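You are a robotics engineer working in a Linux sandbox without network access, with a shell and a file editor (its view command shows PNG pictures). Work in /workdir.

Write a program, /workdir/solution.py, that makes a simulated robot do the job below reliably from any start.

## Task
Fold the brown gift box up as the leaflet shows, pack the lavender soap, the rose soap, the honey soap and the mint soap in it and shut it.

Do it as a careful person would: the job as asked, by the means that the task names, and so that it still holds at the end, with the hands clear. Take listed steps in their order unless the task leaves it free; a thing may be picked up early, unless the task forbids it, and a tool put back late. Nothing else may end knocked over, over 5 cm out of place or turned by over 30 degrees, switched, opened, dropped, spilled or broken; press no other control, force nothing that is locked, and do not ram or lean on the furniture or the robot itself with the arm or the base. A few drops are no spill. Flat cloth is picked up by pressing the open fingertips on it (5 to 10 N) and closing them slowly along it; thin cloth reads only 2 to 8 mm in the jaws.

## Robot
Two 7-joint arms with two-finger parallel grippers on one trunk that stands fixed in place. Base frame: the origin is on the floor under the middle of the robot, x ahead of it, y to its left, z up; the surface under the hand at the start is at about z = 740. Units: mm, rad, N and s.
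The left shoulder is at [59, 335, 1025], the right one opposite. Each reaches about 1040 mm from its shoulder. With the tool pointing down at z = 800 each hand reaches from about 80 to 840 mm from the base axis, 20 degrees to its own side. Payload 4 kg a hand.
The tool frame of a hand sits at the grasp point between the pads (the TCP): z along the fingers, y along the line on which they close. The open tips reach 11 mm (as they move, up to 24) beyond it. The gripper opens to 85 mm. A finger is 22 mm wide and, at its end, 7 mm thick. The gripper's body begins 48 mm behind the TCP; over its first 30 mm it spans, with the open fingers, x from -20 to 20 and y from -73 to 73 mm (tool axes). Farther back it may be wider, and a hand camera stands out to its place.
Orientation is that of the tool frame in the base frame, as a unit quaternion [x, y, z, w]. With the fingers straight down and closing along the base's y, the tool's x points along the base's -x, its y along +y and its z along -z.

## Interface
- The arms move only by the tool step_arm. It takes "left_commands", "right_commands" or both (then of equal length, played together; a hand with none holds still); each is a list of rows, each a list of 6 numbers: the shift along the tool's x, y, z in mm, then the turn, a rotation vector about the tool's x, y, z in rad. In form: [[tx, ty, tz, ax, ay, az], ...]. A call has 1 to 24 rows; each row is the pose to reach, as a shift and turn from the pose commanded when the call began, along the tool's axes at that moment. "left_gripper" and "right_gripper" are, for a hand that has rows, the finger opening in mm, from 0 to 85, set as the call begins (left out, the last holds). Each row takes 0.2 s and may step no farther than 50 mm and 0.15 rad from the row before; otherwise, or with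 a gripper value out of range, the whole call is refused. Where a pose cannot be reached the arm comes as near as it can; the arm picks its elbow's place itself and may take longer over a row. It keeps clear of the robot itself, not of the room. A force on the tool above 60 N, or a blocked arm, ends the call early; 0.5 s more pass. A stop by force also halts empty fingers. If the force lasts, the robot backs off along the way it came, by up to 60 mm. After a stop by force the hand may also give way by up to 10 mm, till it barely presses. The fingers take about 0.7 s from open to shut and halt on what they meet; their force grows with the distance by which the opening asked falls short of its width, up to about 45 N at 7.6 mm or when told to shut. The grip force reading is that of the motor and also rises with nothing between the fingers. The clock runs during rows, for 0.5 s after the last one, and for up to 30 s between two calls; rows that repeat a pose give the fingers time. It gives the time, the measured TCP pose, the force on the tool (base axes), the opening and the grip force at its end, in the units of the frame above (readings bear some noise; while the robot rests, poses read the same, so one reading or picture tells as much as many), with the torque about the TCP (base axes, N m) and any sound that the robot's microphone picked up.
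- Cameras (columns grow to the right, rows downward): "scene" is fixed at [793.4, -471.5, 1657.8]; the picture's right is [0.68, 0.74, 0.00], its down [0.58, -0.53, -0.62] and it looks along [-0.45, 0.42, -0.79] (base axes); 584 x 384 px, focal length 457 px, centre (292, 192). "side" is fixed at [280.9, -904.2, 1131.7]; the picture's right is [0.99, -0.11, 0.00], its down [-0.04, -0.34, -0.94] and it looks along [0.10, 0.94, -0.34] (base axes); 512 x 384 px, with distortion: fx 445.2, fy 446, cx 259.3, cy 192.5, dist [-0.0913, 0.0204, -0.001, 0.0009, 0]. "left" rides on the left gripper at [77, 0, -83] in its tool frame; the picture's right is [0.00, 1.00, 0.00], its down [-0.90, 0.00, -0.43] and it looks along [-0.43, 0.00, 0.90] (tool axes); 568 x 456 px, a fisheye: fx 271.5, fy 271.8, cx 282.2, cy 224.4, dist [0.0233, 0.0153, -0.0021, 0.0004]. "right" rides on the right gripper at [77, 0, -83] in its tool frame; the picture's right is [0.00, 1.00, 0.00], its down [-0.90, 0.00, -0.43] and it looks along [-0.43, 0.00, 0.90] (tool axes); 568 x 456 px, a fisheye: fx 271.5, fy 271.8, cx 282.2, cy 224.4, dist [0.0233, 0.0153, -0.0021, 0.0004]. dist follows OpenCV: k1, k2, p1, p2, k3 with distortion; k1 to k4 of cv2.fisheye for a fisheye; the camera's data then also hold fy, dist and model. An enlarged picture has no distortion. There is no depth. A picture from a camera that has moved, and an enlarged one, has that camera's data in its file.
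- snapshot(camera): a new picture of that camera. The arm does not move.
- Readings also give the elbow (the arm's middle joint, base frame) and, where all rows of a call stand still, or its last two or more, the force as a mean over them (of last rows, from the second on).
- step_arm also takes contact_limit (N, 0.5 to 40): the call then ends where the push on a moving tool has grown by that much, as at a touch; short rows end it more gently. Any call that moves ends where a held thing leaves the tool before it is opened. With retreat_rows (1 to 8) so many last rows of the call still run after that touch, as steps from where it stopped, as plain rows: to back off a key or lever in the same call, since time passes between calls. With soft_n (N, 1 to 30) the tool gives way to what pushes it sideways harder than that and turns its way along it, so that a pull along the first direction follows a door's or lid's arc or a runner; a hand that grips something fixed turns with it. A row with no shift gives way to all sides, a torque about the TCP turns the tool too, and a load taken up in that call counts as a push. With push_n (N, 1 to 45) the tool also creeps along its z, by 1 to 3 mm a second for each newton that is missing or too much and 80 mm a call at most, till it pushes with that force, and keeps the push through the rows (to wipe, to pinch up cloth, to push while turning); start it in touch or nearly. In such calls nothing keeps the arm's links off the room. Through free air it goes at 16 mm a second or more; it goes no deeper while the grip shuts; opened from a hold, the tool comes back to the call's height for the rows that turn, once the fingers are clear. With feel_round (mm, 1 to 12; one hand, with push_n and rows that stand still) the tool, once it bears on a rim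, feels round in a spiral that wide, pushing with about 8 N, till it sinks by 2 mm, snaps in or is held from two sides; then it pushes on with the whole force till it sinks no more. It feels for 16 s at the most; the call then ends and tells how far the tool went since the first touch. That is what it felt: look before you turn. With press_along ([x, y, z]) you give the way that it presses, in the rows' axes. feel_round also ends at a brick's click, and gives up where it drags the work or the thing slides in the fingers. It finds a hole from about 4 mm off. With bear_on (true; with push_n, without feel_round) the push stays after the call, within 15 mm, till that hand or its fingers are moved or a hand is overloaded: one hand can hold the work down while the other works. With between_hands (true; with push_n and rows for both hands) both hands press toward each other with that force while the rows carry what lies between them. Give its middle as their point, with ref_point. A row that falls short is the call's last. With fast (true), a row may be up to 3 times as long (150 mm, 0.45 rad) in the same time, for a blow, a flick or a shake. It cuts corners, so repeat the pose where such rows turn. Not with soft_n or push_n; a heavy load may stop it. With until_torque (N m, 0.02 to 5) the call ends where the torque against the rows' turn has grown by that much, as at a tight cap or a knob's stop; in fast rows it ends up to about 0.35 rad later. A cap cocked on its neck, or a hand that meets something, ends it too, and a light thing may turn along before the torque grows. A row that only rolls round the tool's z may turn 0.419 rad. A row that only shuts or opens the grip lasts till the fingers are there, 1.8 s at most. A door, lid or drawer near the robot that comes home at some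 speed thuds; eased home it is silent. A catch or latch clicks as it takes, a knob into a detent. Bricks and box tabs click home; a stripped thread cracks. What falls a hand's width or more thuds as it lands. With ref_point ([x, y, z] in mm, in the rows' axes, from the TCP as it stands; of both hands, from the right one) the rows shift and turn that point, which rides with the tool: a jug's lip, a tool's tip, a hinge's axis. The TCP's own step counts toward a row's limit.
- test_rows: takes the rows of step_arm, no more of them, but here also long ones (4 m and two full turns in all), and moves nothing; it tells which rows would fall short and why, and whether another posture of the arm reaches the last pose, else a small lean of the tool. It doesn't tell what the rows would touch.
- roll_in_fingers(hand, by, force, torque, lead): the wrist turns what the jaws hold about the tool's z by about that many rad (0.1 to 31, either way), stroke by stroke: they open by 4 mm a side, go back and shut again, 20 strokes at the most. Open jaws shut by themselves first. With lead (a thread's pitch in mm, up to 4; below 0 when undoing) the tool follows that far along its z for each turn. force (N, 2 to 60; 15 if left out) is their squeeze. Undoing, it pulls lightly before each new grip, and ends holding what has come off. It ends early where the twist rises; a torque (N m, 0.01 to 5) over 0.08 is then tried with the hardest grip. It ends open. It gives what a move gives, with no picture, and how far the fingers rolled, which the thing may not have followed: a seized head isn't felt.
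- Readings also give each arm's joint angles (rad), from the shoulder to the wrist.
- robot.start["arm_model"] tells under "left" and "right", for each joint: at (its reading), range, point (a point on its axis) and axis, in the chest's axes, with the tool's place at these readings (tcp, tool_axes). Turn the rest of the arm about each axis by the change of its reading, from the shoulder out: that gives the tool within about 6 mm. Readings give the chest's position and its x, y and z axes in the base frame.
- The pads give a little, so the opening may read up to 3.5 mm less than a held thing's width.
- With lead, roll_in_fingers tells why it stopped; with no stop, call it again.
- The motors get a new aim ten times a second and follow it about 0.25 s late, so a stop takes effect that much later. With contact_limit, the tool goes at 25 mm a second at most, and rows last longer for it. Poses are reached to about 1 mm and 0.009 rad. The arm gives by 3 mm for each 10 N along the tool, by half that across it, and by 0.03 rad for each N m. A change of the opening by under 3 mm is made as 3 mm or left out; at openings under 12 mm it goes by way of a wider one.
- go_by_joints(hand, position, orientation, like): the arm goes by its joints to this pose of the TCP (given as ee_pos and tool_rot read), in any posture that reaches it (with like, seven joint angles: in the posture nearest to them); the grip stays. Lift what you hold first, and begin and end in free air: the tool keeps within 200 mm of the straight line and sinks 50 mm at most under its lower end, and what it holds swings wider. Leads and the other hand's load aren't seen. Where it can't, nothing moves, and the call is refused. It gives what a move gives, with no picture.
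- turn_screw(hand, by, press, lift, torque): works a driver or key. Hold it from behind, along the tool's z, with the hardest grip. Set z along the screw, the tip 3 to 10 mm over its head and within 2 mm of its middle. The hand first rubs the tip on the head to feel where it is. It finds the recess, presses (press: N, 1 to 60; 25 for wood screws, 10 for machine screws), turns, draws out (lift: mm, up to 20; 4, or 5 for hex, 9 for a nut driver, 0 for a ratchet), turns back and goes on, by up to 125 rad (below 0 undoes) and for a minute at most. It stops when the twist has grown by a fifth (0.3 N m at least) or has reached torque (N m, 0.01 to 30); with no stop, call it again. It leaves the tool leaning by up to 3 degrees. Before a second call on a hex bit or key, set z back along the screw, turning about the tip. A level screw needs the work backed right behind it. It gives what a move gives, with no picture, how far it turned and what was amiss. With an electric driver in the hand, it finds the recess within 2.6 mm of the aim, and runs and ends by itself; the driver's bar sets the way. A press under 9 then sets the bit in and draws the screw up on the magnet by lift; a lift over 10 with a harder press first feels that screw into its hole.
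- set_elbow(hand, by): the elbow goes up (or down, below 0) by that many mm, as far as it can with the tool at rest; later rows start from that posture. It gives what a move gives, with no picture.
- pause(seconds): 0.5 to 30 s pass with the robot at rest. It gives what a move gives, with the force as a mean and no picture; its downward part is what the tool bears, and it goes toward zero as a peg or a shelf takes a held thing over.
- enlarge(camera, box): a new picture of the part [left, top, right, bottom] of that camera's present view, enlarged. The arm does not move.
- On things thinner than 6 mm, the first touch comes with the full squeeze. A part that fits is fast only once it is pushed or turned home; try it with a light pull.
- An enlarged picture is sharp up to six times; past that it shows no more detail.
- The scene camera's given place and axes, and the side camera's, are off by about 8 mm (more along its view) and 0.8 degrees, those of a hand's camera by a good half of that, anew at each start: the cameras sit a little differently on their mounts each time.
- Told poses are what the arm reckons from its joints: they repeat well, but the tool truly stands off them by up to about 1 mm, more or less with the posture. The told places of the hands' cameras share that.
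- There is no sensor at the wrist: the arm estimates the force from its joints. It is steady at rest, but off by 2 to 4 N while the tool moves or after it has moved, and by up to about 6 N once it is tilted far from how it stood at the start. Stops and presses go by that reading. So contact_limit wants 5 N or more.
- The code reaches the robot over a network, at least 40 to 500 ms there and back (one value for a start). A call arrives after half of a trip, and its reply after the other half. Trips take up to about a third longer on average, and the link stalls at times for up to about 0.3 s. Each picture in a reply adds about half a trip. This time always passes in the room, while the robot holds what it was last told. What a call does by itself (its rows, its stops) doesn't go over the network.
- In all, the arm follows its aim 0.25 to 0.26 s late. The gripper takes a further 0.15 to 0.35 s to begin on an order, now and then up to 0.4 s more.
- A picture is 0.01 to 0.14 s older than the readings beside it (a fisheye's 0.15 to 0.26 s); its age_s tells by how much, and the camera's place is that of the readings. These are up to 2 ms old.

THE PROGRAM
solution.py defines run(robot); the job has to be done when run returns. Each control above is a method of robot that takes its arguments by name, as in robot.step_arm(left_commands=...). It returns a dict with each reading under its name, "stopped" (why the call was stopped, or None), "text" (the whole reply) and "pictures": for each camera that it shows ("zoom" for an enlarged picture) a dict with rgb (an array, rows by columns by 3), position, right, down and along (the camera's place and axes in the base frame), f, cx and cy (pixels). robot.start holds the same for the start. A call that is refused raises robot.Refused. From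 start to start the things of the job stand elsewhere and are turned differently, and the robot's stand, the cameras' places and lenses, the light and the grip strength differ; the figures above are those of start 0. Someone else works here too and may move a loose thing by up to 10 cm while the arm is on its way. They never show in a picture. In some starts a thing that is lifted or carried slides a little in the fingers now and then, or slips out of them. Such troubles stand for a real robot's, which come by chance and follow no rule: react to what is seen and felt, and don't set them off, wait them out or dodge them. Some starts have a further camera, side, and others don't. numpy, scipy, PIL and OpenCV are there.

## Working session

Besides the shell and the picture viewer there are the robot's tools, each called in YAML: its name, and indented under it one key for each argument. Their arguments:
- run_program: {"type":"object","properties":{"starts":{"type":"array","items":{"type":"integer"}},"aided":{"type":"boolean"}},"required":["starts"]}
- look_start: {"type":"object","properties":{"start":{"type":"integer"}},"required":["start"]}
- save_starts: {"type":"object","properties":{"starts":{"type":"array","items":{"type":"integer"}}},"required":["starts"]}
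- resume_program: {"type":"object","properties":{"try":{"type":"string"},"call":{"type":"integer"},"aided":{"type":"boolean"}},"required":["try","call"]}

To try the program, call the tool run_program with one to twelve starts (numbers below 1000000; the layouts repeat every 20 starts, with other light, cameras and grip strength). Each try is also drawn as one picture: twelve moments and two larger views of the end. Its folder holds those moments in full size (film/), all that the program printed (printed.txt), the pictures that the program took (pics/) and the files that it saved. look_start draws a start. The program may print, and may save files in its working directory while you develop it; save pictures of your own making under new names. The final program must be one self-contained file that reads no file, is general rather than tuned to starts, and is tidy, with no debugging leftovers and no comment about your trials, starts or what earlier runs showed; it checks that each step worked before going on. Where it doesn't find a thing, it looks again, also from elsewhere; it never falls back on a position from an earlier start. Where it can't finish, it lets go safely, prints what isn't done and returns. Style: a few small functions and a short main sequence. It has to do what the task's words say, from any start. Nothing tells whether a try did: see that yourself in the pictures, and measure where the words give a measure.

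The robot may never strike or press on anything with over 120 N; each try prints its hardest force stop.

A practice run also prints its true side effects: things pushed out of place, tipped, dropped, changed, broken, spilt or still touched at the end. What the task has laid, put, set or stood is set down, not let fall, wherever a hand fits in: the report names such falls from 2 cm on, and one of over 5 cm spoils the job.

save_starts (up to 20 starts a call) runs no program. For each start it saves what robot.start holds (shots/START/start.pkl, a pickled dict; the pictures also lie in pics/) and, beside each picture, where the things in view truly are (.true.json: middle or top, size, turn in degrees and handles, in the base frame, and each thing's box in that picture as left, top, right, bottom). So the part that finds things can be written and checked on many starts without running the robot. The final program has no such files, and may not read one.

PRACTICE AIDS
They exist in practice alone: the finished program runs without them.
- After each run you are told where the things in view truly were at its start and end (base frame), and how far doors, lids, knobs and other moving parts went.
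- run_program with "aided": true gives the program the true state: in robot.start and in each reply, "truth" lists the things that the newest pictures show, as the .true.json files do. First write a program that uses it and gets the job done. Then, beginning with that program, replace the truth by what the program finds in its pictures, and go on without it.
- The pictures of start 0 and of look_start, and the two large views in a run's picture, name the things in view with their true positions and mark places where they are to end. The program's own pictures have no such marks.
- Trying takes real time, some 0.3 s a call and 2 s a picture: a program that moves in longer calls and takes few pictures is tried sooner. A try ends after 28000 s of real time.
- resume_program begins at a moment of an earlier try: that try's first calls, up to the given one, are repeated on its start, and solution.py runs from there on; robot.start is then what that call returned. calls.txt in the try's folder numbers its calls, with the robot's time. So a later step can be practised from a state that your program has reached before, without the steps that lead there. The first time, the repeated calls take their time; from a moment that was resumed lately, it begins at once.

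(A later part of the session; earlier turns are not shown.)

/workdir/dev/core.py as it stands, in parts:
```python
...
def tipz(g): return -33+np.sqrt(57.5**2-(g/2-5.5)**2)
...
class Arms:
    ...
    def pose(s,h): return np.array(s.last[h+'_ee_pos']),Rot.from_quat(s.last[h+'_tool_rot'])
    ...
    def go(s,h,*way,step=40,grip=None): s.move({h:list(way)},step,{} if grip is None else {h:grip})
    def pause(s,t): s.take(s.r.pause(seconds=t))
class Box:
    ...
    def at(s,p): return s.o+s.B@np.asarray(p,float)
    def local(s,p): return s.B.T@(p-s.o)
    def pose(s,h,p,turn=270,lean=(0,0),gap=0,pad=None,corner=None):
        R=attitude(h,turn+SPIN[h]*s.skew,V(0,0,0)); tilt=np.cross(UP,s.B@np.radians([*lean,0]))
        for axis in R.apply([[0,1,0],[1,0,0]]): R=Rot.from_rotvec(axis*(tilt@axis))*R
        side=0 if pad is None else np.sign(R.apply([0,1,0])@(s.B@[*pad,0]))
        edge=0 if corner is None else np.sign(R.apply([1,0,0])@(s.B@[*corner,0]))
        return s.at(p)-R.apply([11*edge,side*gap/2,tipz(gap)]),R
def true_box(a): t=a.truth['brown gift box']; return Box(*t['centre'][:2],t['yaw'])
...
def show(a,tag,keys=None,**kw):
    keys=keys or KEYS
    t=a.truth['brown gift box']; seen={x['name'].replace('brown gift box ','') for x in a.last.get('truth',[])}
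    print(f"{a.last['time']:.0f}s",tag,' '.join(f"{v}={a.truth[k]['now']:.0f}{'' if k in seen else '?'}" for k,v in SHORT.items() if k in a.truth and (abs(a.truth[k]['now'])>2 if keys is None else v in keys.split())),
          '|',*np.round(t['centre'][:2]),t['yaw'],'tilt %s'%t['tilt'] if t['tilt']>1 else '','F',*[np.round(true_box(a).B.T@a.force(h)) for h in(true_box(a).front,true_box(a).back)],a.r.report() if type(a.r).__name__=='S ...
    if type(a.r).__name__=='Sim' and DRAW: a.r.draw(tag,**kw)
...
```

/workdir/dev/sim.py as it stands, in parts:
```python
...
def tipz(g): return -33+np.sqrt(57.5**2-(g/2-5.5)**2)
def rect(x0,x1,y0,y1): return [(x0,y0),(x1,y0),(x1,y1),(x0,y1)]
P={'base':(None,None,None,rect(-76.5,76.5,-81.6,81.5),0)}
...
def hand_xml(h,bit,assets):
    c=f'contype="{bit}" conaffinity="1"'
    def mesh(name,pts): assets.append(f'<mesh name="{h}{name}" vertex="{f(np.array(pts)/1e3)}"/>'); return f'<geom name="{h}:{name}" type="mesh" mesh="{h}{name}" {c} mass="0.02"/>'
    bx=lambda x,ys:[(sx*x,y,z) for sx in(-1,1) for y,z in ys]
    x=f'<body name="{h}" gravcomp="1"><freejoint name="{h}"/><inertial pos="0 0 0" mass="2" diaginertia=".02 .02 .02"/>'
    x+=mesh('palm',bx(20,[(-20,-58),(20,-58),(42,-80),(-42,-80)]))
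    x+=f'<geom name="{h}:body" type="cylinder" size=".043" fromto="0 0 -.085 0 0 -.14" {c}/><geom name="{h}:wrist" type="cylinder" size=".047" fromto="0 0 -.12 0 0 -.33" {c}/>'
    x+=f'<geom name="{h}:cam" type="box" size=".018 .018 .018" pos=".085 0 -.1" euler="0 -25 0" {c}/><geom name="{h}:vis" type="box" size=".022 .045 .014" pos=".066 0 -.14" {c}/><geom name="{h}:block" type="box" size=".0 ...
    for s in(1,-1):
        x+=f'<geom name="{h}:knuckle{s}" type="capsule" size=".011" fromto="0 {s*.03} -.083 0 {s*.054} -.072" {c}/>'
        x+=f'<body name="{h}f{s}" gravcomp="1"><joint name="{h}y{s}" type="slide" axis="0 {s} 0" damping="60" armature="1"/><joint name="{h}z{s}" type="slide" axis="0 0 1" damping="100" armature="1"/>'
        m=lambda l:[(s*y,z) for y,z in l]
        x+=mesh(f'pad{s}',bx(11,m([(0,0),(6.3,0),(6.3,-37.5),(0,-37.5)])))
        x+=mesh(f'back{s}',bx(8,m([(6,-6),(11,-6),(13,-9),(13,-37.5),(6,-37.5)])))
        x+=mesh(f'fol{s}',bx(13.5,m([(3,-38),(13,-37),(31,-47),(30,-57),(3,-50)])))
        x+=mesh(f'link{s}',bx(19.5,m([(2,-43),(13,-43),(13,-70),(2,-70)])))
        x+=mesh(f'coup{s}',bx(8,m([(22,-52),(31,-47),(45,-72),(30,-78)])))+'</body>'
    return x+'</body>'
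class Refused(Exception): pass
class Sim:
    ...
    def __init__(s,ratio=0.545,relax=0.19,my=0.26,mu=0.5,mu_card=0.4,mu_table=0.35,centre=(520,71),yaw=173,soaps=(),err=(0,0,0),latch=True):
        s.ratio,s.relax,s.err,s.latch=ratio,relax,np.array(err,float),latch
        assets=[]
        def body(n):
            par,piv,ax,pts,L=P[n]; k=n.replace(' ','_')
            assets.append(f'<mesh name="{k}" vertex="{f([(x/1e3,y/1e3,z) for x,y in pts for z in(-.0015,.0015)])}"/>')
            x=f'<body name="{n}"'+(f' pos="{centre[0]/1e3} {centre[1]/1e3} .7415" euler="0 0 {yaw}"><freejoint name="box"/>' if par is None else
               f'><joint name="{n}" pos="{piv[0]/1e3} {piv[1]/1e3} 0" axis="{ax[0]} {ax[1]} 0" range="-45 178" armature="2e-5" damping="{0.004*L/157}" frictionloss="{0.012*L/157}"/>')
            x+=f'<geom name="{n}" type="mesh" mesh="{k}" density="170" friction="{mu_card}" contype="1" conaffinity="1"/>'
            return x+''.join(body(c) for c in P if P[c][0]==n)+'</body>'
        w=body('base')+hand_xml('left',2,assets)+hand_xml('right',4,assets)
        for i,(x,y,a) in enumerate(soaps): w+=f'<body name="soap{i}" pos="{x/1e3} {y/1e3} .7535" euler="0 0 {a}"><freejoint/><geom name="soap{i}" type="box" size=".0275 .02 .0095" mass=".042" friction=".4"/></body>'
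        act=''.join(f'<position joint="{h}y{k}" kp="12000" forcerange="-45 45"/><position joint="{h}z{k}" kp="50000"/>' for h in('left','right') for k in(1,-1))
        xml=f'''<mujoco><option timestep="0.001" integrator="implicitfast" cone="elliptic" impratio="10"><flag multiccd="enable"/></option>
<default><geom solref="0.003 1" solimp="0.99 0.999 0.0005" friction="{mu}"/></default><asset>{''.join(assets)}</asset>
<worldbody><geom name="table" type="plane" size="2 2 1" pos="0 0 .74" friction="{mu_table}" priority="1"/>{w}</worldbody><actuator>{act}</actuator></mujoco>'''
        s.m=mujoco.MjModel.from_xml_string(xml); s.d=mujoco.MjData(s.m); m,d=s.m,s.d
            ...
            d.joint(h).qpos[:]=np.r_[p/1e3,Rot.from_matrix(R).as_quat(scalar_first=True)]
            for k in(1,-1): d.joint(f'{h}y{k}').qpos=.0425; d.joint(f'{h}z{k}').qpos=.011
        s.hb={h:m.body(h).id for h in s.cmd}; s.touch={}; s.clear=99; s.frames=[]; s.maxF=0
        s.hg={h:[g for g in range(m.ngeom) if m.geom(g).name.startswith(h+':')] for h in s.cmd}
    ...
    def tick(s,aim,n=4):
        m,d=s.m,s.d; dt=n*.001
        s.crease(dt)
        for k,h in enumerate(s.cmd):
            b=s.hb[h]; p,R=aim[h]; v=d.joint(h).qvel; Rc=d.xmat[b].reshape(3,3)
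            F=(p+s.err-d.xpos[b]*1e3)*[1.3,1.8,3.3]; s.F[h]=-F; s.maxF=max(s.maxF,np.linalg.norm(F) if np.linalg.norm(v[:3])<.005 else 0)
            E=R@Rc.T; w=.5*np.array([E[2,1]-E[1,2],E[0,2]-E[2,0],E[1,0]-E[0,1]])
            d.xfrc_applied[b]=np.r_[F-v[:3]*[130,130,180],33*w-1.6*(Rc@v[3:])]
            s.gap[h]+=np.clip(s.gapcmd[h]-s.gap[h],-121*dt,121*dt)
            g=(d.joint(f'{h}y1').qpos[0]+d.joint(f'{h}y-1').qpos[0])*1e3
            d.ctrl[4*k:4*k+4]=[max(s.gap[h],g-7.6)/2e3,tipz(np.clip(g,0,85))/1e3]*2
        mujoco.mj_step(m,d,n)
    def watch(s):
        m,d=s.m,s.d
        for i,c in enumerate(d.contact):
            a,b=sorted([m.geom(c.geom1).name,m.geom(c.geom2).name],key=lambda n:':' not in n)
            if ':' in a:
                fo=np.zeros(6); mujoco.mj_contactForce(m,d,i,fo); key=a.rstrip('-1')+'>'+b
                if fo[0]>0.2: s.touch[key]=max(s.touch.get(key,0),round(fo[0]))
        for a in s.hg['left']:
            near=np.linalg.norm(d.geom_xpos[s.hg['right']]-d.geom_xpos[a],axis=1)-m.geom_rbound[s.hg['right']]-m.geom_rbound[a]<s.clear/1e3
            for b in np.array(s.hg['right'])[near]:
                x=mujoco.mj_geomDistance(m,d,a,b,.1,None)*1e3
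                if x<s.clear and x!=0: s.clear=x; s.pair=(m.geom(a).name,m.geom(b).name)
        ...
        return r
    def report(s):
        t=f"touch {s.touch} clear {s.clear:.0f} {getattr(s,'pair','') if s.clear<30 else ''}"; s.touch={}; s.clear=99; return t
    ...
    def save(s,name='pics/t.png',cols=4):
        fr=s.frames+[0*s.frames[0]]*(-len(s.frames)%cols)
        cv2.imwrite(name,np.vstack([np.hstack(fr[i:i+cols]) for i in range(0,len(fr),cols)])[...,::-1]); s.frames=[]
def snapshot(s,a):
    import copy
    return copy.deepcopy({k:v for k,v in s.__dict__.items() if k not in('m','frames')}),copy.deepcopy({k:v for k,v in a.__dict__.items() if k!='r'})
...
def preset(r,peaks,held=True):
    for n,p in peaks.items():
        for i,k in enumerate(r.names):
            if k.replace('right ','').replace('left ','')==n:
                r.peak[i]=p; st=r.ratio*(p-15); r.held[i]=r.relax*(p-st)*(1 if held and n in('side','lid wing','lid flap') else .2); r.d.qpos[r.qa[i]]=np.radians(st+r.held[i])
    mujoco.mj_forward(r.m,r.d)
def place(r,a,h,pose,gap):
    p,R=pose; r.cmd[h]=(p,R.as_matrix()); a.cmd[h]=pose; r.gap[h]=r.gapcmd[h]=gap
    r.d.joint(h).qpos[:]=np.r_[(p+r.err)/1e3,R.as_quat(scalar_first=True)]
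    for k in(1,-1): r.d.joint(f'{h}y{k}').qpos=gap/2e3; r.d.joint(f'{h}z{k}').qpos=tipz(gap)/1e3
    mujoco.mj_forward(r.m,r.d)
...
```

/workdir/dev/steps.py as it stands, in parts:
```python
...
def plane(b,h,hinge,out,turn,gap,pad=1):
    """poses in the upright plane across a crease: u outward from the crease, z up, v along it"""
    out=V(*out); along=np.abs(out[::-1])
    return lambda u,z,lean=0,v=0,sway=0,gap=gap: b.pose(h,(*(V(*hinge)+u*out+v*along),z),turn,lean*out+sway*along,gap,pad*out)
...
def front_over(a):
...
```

resume_program:
  try: "021_start0"
  call: 66
  aided: true

```text
start 0: the program ran to its end; ended at 226 s after 37 calls; force stops 0; side effects: gift box is still touched; gift box inner is still touched; picture: runs/023_start0/film.png
truly, at the start (base frame, mm): brown gift box middle [520.0, 71.0, 741.0], turned 173.0 degrees; lavender soap middle [348.0, 447.0, 749.0], turned -146.0 degrees; brown gift box inside top [520.0, 69.0, 743.0], turned 173.0 degrees; rose soap middle [494.0, 432.0, 749.0], turned -138.0 degrees; honey soap middle [382.0, -273.0, 749.0], turned -62.0 degrees; mint soap middle [422.0, -401.0, 749.0], turned 173.0 degrees; brown gift box lid middle [496.0, -137.0, 741.0], turned to 0.0 degrees (shut 90.0, open 0.0); brown gift box left lid wing middle [586.0, -151.0, 741.0], turned to 0.0 degrees (shut 90.0, open 0.0); brown gift box back wall middle [507.0, -35.0, 741.0], turned to -0.0 degrees (shut 90.0, open 0.0); brown gift box left back ear middle [609.0, -47.0, 741.0], turned to 0.0 degrees (shut 90.0, open 0.0); brown gift box lid flap middle [484.0, -233.0, 741.0], turned to 0.0 degrees (shut 90.0, open 0.0); brown gift box right lid wing middle [404.0, -129.0, 741.0], turned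 to 0.0 degrees (shut 90.0, open 0.0); brown gift box inner wall middle [539.0, 235.0, 741.0], turned to 0.0 degrees (shut 90.0, open 0.0); brown gift box wall top middle [535.0, 206.0, 741.0], turned to -0.0 degrees (shut 90.0, open 0.0); brown gift box right back ear middle [406.0, -23.0, 741.0], turned to 0.0 degrees (shut 90.0, open 0.0); brown gift box front wall middle [532.0, 178.0, 741.0], turned to -0.0 degrees (shut 90.0, open 0.0)
truly, at the end (base frame, mm): brown gift box middle [461.0, 104.0, 741.0], turned 176.0 degrees; lavender soap middle [348.0, 447.0, 749.0], turned -146.0 degrees; brown gift box inside top [461.0, 102.0, 743.0], turned 176.0 degrees; rose soap middle [494.0, 402.0, 749.0], turned -139.0 degrees; honey soap middle [382.0, -273.0, 749.0], turned -62.0 degrees; mint soap middle [422.0, -401.0, 749.0], turned 173.0 degrees; brown gift box inner wall middle [467.0, 199.0, 812.0], turned to 7.8 degrees (shut 90.0, open 0.0); brown gift box back wall middle [454.0, -3.0, 741.0], turned to 0.0 degrees (shut 90.0, open 0.0); brown gift box left back ear middle [510.0, 14.0, 772.0], turned to 73.0 degrees (shut 90.0, open 0.0); brown gift box right back ear middle [401.0, 22.0, 772.0], turned to 74.5 degrees (shut 90.0, open 0.0); brown gift box wall top middle [468.0, 212.0, 787.0], turned to 56.1 degrees (shut 90.0, open 0.0); brown gift box front wall middle [467.0, 200.0, 763.0], turned to 55.8 degrees (shut 90.0, open 0.0); brown gift box left side middle [542.0, 98.0, 767.0], turned to 78.8 degrees (shut 90.0, open 0.0); brown gift box right front ear middle [413.0, 190.0, 772.0], turned to 80.5 degrees (shut 90.0, open 0.0); brown gift box right side middle [380.0, 109.0, 767.0], turned to 79.3 degrees (shut 90.0, open 0.0); brown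 gift box left front ear middle [519.0, 183.0, 772.0], turned to 80.2 degrees (shut 90.0, open 0.0)
truly, parts that move: brown gift box lid turns from 90 (shut) to 0 (open) degrees: 0 at the start, 0 to 0 on the way, -0 at the end; brown gift box left lid wing turns from 90 (shut) to 0 (open) degrees: 0 at the start, 0 to 0 on the way, 0 at the end; brown gift box back wall turns from 90 (shut) to 0 (open) degrees: -0 at the start, -0.1 to 0.6 on the way, 0 at the end; brown gift box left back ear turns from 90 (shut) to 0 (open) degrees: 0 at the start, 0 to 73.1 on the way, 73 at the end; brown gift box lid flap turns from 90 (shut) to 0 (open) degrees: 0 at the start, 0 to 0 on the way, 0 at the end; brown gift box right lid wing turns from 90 (shut) to 0 (open) degrees: 0 at the start, 0 to 0 on the way, 0 at the end; brown gift box inner wall turns from 90 (shut) to 0 (open) degrees: 0 at the start, 0 to 20.2 on the way, 7.8 at the end; brown gift box wall top turns from 90 (shut) to 0 (open) degrees: -0 at the start, -0 to 92.8 on the way, 56.1 at the end
 Ls=69? Rfe=71 Lfe=72 fw=0 top=-0 in=-0 | 458.0 105.0 177.0 tilt 4 F [1. 0. 2.] [-1. -1. -1.] 
163s down Rs=68 Ls=69? Rfe=70 Lfe=72 fw=8 top=4 in=4 | 461.0 103.0 176.0  F [ 2. -1.  2.] [ 1.  1. 12.] 
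164s up15 Rs=68 Ls=69? Rfe=70 Lfe=72 fw=14 top=7 in=6 | 461.0 103.0 176.0  F [1. 1. 2.] [ 1.  2. 13.] 
166s up30 Rs=68 Ls=69? Rfe=70 Lfe=72 fw=25 top=9 in=8 | 461.0 103.0 176.0  F [ 1. -0.  1.] [-0.  0. 10.] 
167s up50 Rs=68 Ls=69? Rfe=70 Lfe=72 fw=44 top=9 in=8 | 461.0 103.0 176.0  F [ 2. -2.  2.] [-0. -1. 10.] 
169s up65 Rs=68 Ls=69? Rfe=75 Lfe=76 fw=60 top=8 in=7 | 461.0 103.0 176.0  F [ 1. -2.  2.] [-0. -0. 10.] 
171s rel Rs=68 Ls=69? Rfe=71 Lfe=72 fw=27 top=1 in=1 | 461.0 104.0 176.0  F [-0. -0.  2.] [ 0.  0. 11.] 
174s let go Rs=74 Ls=69? Rfe=71 Lfe=72 fw=27 top=1 in=1 | 459.0 103.0 176.0  F [-1. -1.  3.] [-1. -2. -2.] 
186s up Rs=72 Ls=69 Rfe=87 Lfe=87 fw=83 top=6 in=5 | 460.0 104.0 176.0  F [-1. -2.  1.] [ 3.  4. 26.] 
189s (-36, 80) Rs=70 Ls=68 Rfe=116 Lfe=112 fw=97 top=28 in=13 | 460.0 104.0 176.0  F [-0. -3.  4.] [ 3.  4. 26.] 
191s (-25, 56) Rs=72 Ls=72 Rfe=116 Lfe=116 fw=96 top=43 in=12 | 460.0 104.0 176.0  F [-0.  1.  8.] [ 3.  4. 25.] 
192s (-27, 40) Rs=74 Ls=74 Rfe=114 Lfe=114 fw=95 top=47 in=12 | 460.0 104.0 176.0  F [-2.  1.  9.] [ 2.  4. 25.] 
194s (-30, 18) Rs=83 Ls=83 Rfe=115 Lfe=116 fw=91 top=65 in=20 | 460.0 104.0 176.0  F [ 0.  4. 11.] [ 2.  3. 25.] 
200s pinch30 35.2 Rs=89 Ls=89 Rfe=92 Lfe=92 fw=89 top=89 in=17 | 460.0 104.0 176.0  F [ 0. -0. 10.] [ 2.  3. 25.] 
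206s pinch18 35.2 Rs=89 Ls=89 Rfe=89 Lfe=89 fw=87 top=92 in=16 | 460.0 104.0 176.0  F [-1. -3.  8.] [ 2.  3. 25.] 
211s pinch13 35.2 Rs=89 Ls=89 Rfe=89 Lfe=89 fw=87 top=93 in=16 | 460.0 104.0 176.0  F [-1. -3.  8.] [ 2.  3. 25.] 
217s pinch8 35.2 Rs=89 Ls=89 Rfe=89 Lfe=89 fw=87 top=93 in=16 | 460.0 104.0 176.0  F [-0. -3.  8.] [ 2.  3. 25.] 
219s open Rs=89 Ls=89 Rfe=91 Lfe=91 fw=88 top=93 in=14 | 461.0 104.0 176.0  F [-0. -1.  9.] [ 2.  3. 25.] 
   NOTE ['stopped in row 3 (left hand): the held thing left the tool; the commanded pose is now the measured one'] stopped in row 3 (left hand): the held thing left the tool; the commanded pose is now the measured one
   NOTE ['stopped in row 4 (left hand): the held thing left the tool; the commanded pose is now the measured one'] stopped in row 4 (left hand): the held thing left the tool; the commanded pose is now the measured one
226s out Rs=79 Ls=79 Rfe=80 Lfe=80 fw=56 top=56 in=8 | 461.0 104.0 176.0  F [ 0. -1.  3.] [ 2.  6. 28.]
```

```bash
cd /workdir && ls runs/023_start0/film; cat dev/tile.py; tail -22 runs/023_start0/calls.txt | tr '\n' ';'
```

```text
00_142s.png
01_151s.png
02_160s.png
03_160s.png
04_169s.png
05_178s.png
06_189s.png
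07_200s.png
08_211s.png
09_211s.png
10_224s.png
11_226s.png
import sys
from PIL import Image
out=sys.argv[1]; cols=int(sys.argv[2]); sc=float(sys.argv[3]); fs=sys.argv[4:]
ims=[Image.open(f).convert('RGB') for f in fs]
w=max(i.width for i in ims); h=max(i.height for i in ims)
W=Image.new('RGB',(w*cols,h*((len(ims)+cols-1)//cols)))
for k,i in enumerate(ims): W.paste(i,(w*(k%cols),h*(k//cols)))
W.resize((int(W.width*sc),int(W.height*sc)),Image.LANCZOS).save(out)
82 170.8 s step_arm;83 172.0 s step_arm;84 174.0 s step_arm;85 178.4 s step_arm;86 179.5 s step_arm;87 181.1 s step_arm;88 182.3 s step_arm;89 185.9 s step_arm;90 188.8 s step_arm;91 190.6 s step_arm;92 192.4 s step_arm;93 193.9 s step_arm;94 199.7 s step_arm;95 205.5 s step_arm;96 211.4 s step_arm;97 217.2 s step_arm;98 219.3 s step_arm;99 220.9 s step_arm;100 221.9 s step_arm;101 223.6 s step_arm;102 224.6 s step_arm;103 225.5 s step_arm;
```

View /workdir/runs/023_start0/film.png

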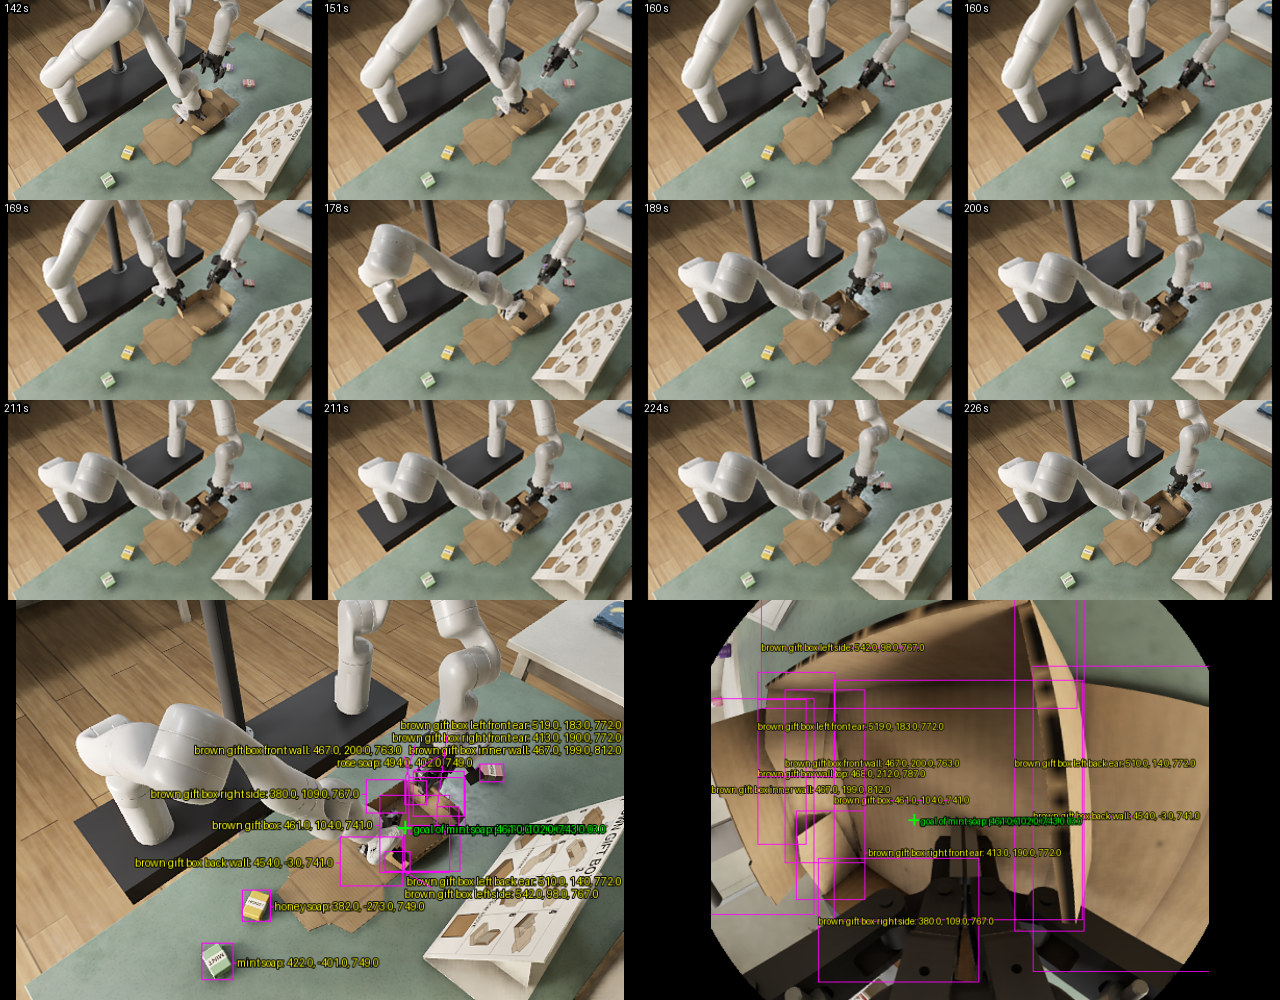

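```bash
cd /workdir && cat >> dev/core.py <<'E'
def tip(a,b,h,out):
    gap=a.last[h+'_finger_gap']; p,R=a.pose(h); side=np.sign(R.apply([0,1,0])@(b.B@[*out,0])); return b.local(p+R.apply([0,side*gap/2,tipz(gap)]))
SHOTS=[]
def zoom(a,b,p,cam='side',half=45,name='z.png',cols=3):
    import cv2
    c=a.r.start['pictures'].get(cam) or a.r.snapshot(camera=cam)['pictures'][cam]; a.r.start['pictures'][cam]=c
    d=b.at(p)-c['position']; u,v=c['cx']+c['f']*(d@c['right'])/(d@c['along']),c['cy']+c['f']*(d@c['down'])/(d@c['along'])
    im=a.r.enlarge(camera=cam,box=[int(u-half*1.3),int(v-half),int(u+half*1.3),int(v+half)])['pictures']['zoom']['rgb']
    SHOTS.append(cv2.resize(im,(520,400))); fr=SHOTS+[0*SHOTS[0]]*(-len(SHOTS)%cols)
    cv2.imwrite(name,np.vstack([np.hstack(fr[i:i+cols]) for i in range(0,len(fr),cols)])[...,::-1])
E
cat > dev/r1.py <<'E'
def run(robot):
    global KEYS
    a=Arms(robot); a.pause(.5); b=true_box(a); h=b.front
    KEYS='Rs Ls Rfe Lfe fw top in'; at=plane(b,h,(0,-81.6),(0,-1),180,55,-1)
    for seg in [[(0,92),(-15,90)],[(-36,80)],[(-25,70)],[(-25,56)],[(-27,40)],[(-30,18)]]:
        a.go(h,*[at(*p) for p in seg],step=6); show(a,f"{seg[-1]} {tip(a,b,h,(0,1))+[0,81.6,0]} gap {a.last[h+'_finger_gap']}")
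        zoom(a,b,(0,-70,70),'scene',30)
E
cat dev/core.py dev/steps.py dev/r1.py > solution.py
```

```text
(no output)
```

resume_program:
  try: "023_start0"
  call: 89
  aided: true

```text
start 0: the program ran to its end; ended at 198 s after 14 calls; force stops 0; side effects: gift box is still touched; gift box inner is still touched; picture: runs/024_start0/film.png
truly, at the start (base frame, mm): brown gift box middle [520.0, 71.0, 741.0], turned 173.0 degrees; lavender soap middle [348.0, 447.0, 749.0], turned -146.0 degrees; brown gift box inside top [520.0, 69.0, 743.0], turned 173.0 degrees; rose soap middle [494.0, 432.0, 749.0], turned -138.0 degrees; honey soap middle [382.0, -273.0, 749.0], turned -62.0 degrees; mint soap middle [422.0, -401.0, 749.0], turned 173.0 degrees; brown gift box lid middle [496.0, -137.0, 741.0], turned to 0.0 degrees (shut 90.0, open 0.0); brown gift box left lid wing middle [586.0, -151.0, 741.0], turned to 0.0 degrees (shut 90.0, open 0.0); brown gift box back wall middle [507.0, -35.0, 741.0], turned to -0.0 degrees (shut 90.0, open 0.0); brown gift box left back ear middle [609.0, -47.0, 741.0], turned to 0.0 degrees (shut 90.0, open 0.0); brown gift box lid flap middle [484.0, -233.0, 741.0], turned to 0.0 degrees (shut 90.0, open 0.0); brown gift box right lid wing middle [404.0, -129.0, 741.0], turned to 0.0 degrees (shut 90.0, open 0.0); brown gift box inner wall middle [539.0, 235.0, 741.0], turned to 0.0 degrees (shut 90.0, open 0.0); brown gift box wall top middle [535.0, 206.0, 741.0], turned to -0.0 degrees (shut 90.0, open 0.0); brown gift box right back ear middle [406.0, -23.0, 741.0], turned to 0.0 degrees (shut 90.0, open 0.0); brown gift box front wall middle [532.0, 178.0, 741.0], turned to -0.0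 degrees (shut 90.0, open 0.0)
truly, at the end (base frame, mm): brown gift box middle [460.0, 104.0, 741.0], turned 176.0 degrees; lavender soap middle [348.0, 447.0, 749.0], turned -146.0 degrees; brown gift box inside top [460.0, 102.0, 743.0], turned 176.0 degrees; rose soap middle [494.0, 402.0, 749.0], turned -139.0 degrees; honey soap middle [382.0, -273.0, 749.0], turned -62.0 degrees; mint soap middle [422.0, -401.0, 749.0], turned 173.0 degrees; brown gift box wall top middle [466.0, 181.0, 794.0], turned to 65.5 degrees (shut 90.0, open 0.0); brown gift box front wall middle [466.0, 185.0, 767.0], turned to 91.3 degrees (shut 90.0, open 0.0); brown gift box inner wall middle [464.0, 153.0, 797.0], turned to 19.5 degrees (shut 90.0, open 0.0); brown gift box left front ear middle [518.0, 165.0, 770.0], turned to 117.6 degrees (shut 90.0, open 0.0); brown gift box right front ear middle [411.0, 173.0, 770.0], turned to 116.9 degrees (shut 90.0, open 0.0); brown gift box back wall middle [453.0, -3.0, 741.0], turned to 0.0 degrees (shut 90.0, open 0.0); brown gift box left back ear middle [507.0, 14.0, 770.0], turned to 73.0 degrees (shut 90.0, open 0.0); brown gift box right back ear middle [402.0, 22.0, 770.0], turned to 74.5 degrees (shut 90.0, open 0.0); brown gift box left side middle [540.0, 99.0, 767.0], turned to 83.0 degrees (shut 90.0, open 0.0); brown gift box right side middle [381.0, 110.0, 767.0], turned to 83.1 degrees (shut 90.0, open 0.0)
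truly, parts that move: brown gift box lid turns from 90 (shut) to 0 (open) degrees: 0 at the start, 0 to 0 on the way, -0 at the end; brown gift box left lid wing turns from 90 (shut) to 0 (open) degrees: 0 at the start, 0 to 0 on the way, 0 at the end; brown gift box back wall turns from 90 (shut) to 0 (open) degrees: -0 at the start, -0.1 to 0.6 on the way, 0 at the end; brown gift box left back ear turns from 90 (shut) to 0 (open) degrees: 0 at the start, 0 to 73.1 on the way, 73 at the end; brown gift box lid flap turns from 90 (shut) to 0 (open) degrees: 0 at the start, 0 to 0 on the way, 0 at the end; brown gift box right lid wing turns from 90 (shut) to 0 (open) degrees: 0 at the start, 0 to 0 on the way, 0 at the end; brown gift box inner wall turns from 90 (shut) to 0 (open) degrees: 0 at the start, 0 to 19.5 on the way, 19.5 at the end; brown gift box wall top turns from 90 (shut) to 0 (open) degrees: -0 at the start, -0 to 65.5 on the way, 65.5 at the end
189s (-15, 90) [-0.5 14.9 90.2] gap 55.2 Rs=72 Ls=69 Rfe=109 Lfe=106 fw=96 top=11 in=10 | 460.0 104.0 176.0  F [-1. -4.  2.] [ 3.  4. 26.] 
191s (-36, 80) [-0.1 35.5 80.6] gap 55.6 Rs=70 Ls=69 Rfe=115 Lfe=111 fw=97 top=27 in=13 | 460.0 104.0 176.0  F [-1. -3.  2.] [ 3.  4. 25.] 
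192s (-25, 70) [-0.3 26.7 72.9] gap 55.6 Rs=70 Ls=69 Rfe=112 Lfe=112 fw=97 top=31 in=13 | 460.0 104.0 176.0  F [-1. -2.  5.] [ 2.  4. 25.] 
194s (-25, 56) [-0.9 28.1 60.5] gap 56.8 Rs=71 Ls=71 Rfe=116 Lfe=116 fw=97 top=42 in=12 | 460.0 104.0 176.0  F [-1. -1.  7.] [ 2.  4. 25.] 
196s (-27, 40) [-1.1 31.7 45.3] gap 58.8 Rs=73 Ls=73 Rfe=114 Lfe=115 fw=95 top=46 in=12 | 460.0 104.0 176.0  F [-1.  1.  9.] [ 2.  3. 25.] 
198s (-30, 18) [-1.1 38.3 26. ] gap 60.8 Rs=83 Ls=83 Rfe=117 Lfe=118 fw=91 top=66 in=19 | 460.0 104.0 176.0  F [ 1.  5. 15.] [ 2.  3. 25.]
```

View /workdir/runs/024_start0/z.png

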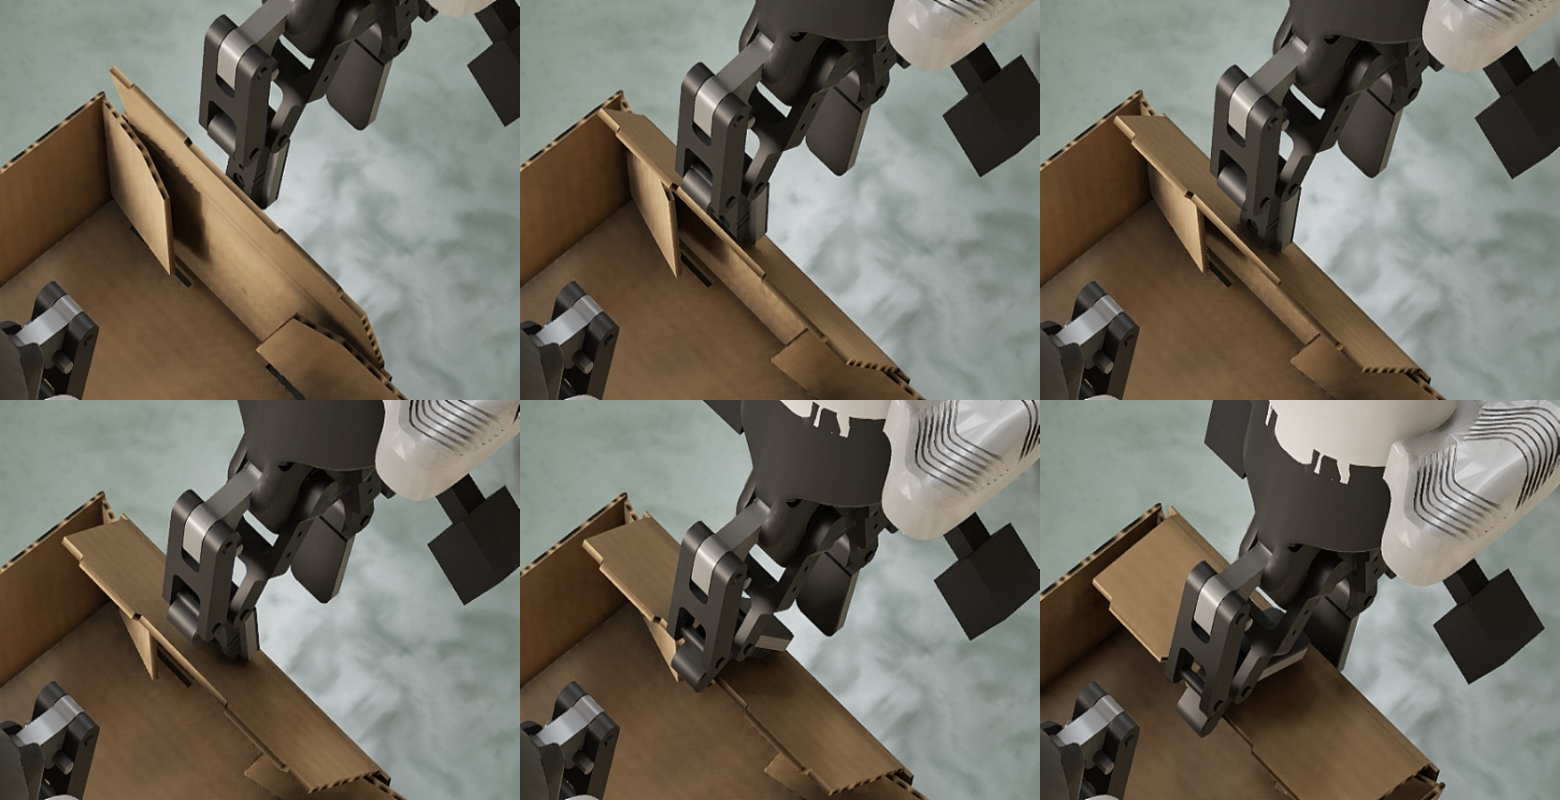

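```bash
cd /workdir
python - <<'E'
s=open('dev/sim.py').read()
a=s.index("        x+=f'<geom name=\"{h}:knuckle{s}\""); b=s.index("    return x+'</body>'\nclass Refused")
s=s[:a]+'''        m=lambda l:[(s*y,z) for y,z in l]; at=lambda y,z: f'0 {s*y/1e3} {z/1e3}'
        def bar(name,w,t,p,q):
            p,q=np.array(p),np.array(q); d=(q-p)/np.linalg.norm(q-p); n=np.array([d[1],-d[0]])
            return mesh(name,bx(w,m([p-t*n,p+t*n,q-t*n,q+t*n,p-t*d*.8,q+t*d*.8])))
        J=lambda n,rest: f'<joint name="{h}{n}{s}" axis="{s} 0 0" solreflimit="0.003 1" solimplimit="0.99 0.999 0.001" {rest}/>'
        x+=f'<body gravcomp="1" pos="{at(30.6,-83.5)}">'+J('drv','armature="0.005" damping="0.1"')+bar(f'knuckle{s}',9,6.5,(0,0),(31.5,-3.8))
        x+=f'<body gravcomp="1" name="{h}c{s}" pos="{at(31.5,-3.76)}">'+J('cpl','armature="0.001" range="-90 0"')+bar(f'coup{s}',13.5,6,(0,0),(6.1,47.3))+'</body></body>'
        x+=f'<body gravcomp="1" pos="{at(13.2,-77.5)}">'+J('spr','armature="0.001" damping="0.005" stiffness="0.05" springref="150" range="-17 50"')+bar(f'link{s}',19.5,5.5,(0,0),(37,44))
        x+=f'<body gravcomp="1" name="{h}f{s}" pos="{at(55,37.5)}">'+J('fol',f'armature="0.001" range="-50 50" pos="{at(-18,6.5)}"')
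        m=lambda l:[(s*(y-25.6),z+51) for y,z in l]
        x+=mesh(f'pad{s}',bx(11,m([(0,0),(6.3,0),(6.3,-37.5),(0,-37.5)])))
        x+=mesh(f'back{s}',bx(8,m([(6,-6),(11,-6),(13,-9),(13,-37.5),(6,-37.5)])))
        x+=mesh(f'fol{s}',bx(13.5,m([(3,-38),(13,-37),(31,-47),(30,-57),(3,-50)])))+'</body></body>'
'''+s[b:]
s=s.replace('''act=''.join(f'<position joint="{h}y{k}" kp="12000" forcerange="-45 45"/><position joint="{h}z{k}" kp="50000"/>' for h in('left','right') for k in(1,-1))''',
'''act=''.join(f'<position joint="{h}drv{k}" kp="34" forcerange="-2.5 2.5"/>' for h in('left','right') for k in(1,-1))
        so='solref="0.003 1" solimp="0.99 0.999 0.001"'
        eq=''.join(f'<joint joint1="{h}drv1" joint2="{h}drv-1" {so}/>'+''.join(f'<connect anchor="0 0 0" body1="{h}f{k}" body2="{h}c{k}" {so}/>' for k in(1,-1)) for h in('left','right'))
        pairs=''.join(f'<pair geom1="{h}:pad1" geom2="{h}:pad-1" {so}/>' for h in('left','right'))''')
s=s.replace("<actuator>{act}</actuator>","<actuator>{act}</actuator><equality>{eq}</equality><contact>{pairs}</contact>")
s=s.replace("            for k in(1,-1): d.joint(f'{h}y{k}').qpos=.0425; d.joint(f'{h}z{k}').qpos=.011\n","")
s=s.replace("""            g=(d.joint(f'{h}y1').qpos[0]+d.joint(f'{h}y-1').qpos[0])*1e3
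            d.ctrl[4*k:4*k+4]=[max(s.gap[h],g-7.6)/2e3,tipz(np.clip(g,0,85))/1e3]*2""","""            d.ctrl[2*k:2*k+2]=drive(s.gap[h]) if s.gap[h]>0 else .88""")
s=s.replace("(d.joint(f'{h}y1').qpos[0]+d.joint(f'{h}y-1').qpos[0])*1e3\n        R=","2*(5.6+57.5*np.sin(.699-d.joint(f'{h}drv1').qpos[0]))\n        R=")
s=s.replace("    for k in(1,-1): r.d.joint(f'{h}y{k}').qpos=gap/2e3; r.d.joint(f'{h}z{k}').qpos=tipz(gap)/1e3","    for k in(1,-1):\n        for n,q in(('drv',1),('spr',1),('fol',-1),('cpl',0)): r.d.joint(f'{h}{n}{k}').qpos=q*drive(gap)")
s=s.replace("def rect(","def drive(g): return .699-np.arcsin((g/2-5.6)/57.5)\ndef rect(")
s=s.replace("            if ':' in a:\n","            if ':' in a and ':' not in b:\n")
s=s.replace("    def report(s):","    def curl(s,h): return max(-np.degrees(s.d.joint(f'{h}cpl{k}').qpos[0]) for k in(1,-1))\n    def report(s):")
open('dev/sim.py','w').write(s)
E
cat > dev/t2.py <<'E'
import time,pickle
from sim import *
exec(open('dev/core.py').read()); exec(open('dev/steps.py').read())
r=Sim(centre=(450,60),yaw=180,my=.3); a=Arms(r); b=true_box(a); preset(r,{'side':120,'front ear':138,'back ear':138,'front wall':62})
place(r,a,b.back,b.pose(b.back,(0,38,12),180,(0,35)),0); place(r,a,b.front,b.pose(b.front,(0,-200,130),180),0); a.go(b.back,b.pose(b.back,(0,38,-5),180,(0,35)),step=10)
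KEYS='Rs Ls Rfe fw top in'; K=dict(az=0,el=5,at=(0,-60,70),scale=1.4)
front_over(a); r.save()
E
time python dev/t2.py | cut -c1-220
```

```text
6s up Rs=67 Ls=67 Rfe=86 fw=82 top=5 in=4 | 450.0 60.0 180.0  F [-0. -2.  0.] [ 0.  0. 38.] touch {'right:pad>base': 27, 'left:pad>table': 10, 'left:back>table': 5, 'left:back>inner wall': 1} clear 99 
9s (-36, 80) Rs=68 Ls=68 Rfe=109 fw=96 top=31 in=10 | 450.0 60.0 179.9  F [-0. -3.  3.] [ 0.  1. 38.] touch {'right:pad>base': 21, 'left:back>inner wall': 4} clear 50 
11s (-25, 56) Rs=72 Ls=72 Rfe=84 fw=74 top=57 in=9 | 450.0 60.0 179.9  F [-0.  0.  6.] [ 0.  1. 38.] touch {'right:pad>base': 25, 'left:back>inner wall': 5, 'left:pad>inner wall': 4} clear 42 
12s (-27, 40) Rs=79 Ls=79 Rfe=92 fw=67 top=82 in=9 | 450.0 60.0 179.9  F [-1.  1.  7.] [ 0.  1. 38.] touch {'right:pad>base': 21, 'left:pad>inner wall': 4, 'left:back>inner wall': 3} clear 40 
13s (-30, 18) Rs=90 Ls=90 Rfe=89 fw=68 top=74 in=43 | 450.0 60.0 179.9  F [-1.  2. 20.] [ 0.  0. 38.] touch {'right:pad>base': 20, 'left:pad>inner wall': 14, 'left:back>inner wall': 1} clear 37 
14s pinch30 31.4 Rs=90 Ls=90 Rfe=89 fw=76 top=64 in=57 | 450.0 60.0 179.9  F [-0.  2. 17.] [ 0.  0. 38.] touch {'right:pad>base': 19, 'left:pad>inner wall': 18, 'left:pad>front wall': 9} clear 37 
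15s pinch18 19.7 Rs=90 Ls=90 Rfe=89 fw=81 top=71 in=53 | 450.0 60.0 179.9  F [-0. -2. 18.] [ 0.  0. 38.] touch {'right:pad>base': 19, 'left:pad>front wall': 10, 'left:pad>inner wall': 20} clear 42 
16s pinch13 15.0 Rs=90 Ls=90 Rfe=89 fw=85 top=79 in=52 | 450.0 60.0 179.9  F [-0. -2. 17.] [ 0.  0. 38.] touch {'right:pad>base': 19, 'left:pad>front wall': 7, 'left:pad>inner wall': 9} clear 47 
17s pinch8 11.6 Rs=89 Ls=89 Rfe=90 fw=87 top=86 in=52 | 450.0 60.0 179.9  F [-0. -3. 18.] [ 0.  0. 38.] touch {'right:pad>base': 19, 'left:pad>front wall': 11, 'left:pad>inner wall': 12} clear 49 
18s open Rs=88 Ls=88 Rfe=89 fw=86 top=80 in=48 | 450.0 60.0 179.9  F [-0.  2.  6.] [ 0.  0. 38.] touch {'right:pad>base': 20, 'left:pad>front wall': 6, 'left:pad>inner wall': 10} clear 42 
20s out Rs=69 Ls=69 Rfe=77 fw=55 top=52 in=30 | 450.0 60.0 179.9  F [-0. -0. -0.] [ 0.  0. 38.] touch {'right:pad>base': 24, 'left:pad>inner wall': 3, 'left:back>inner wall': 1} clear 42 
real	0m7.319s
user	0m7.327s
sys	0m0.091s
```

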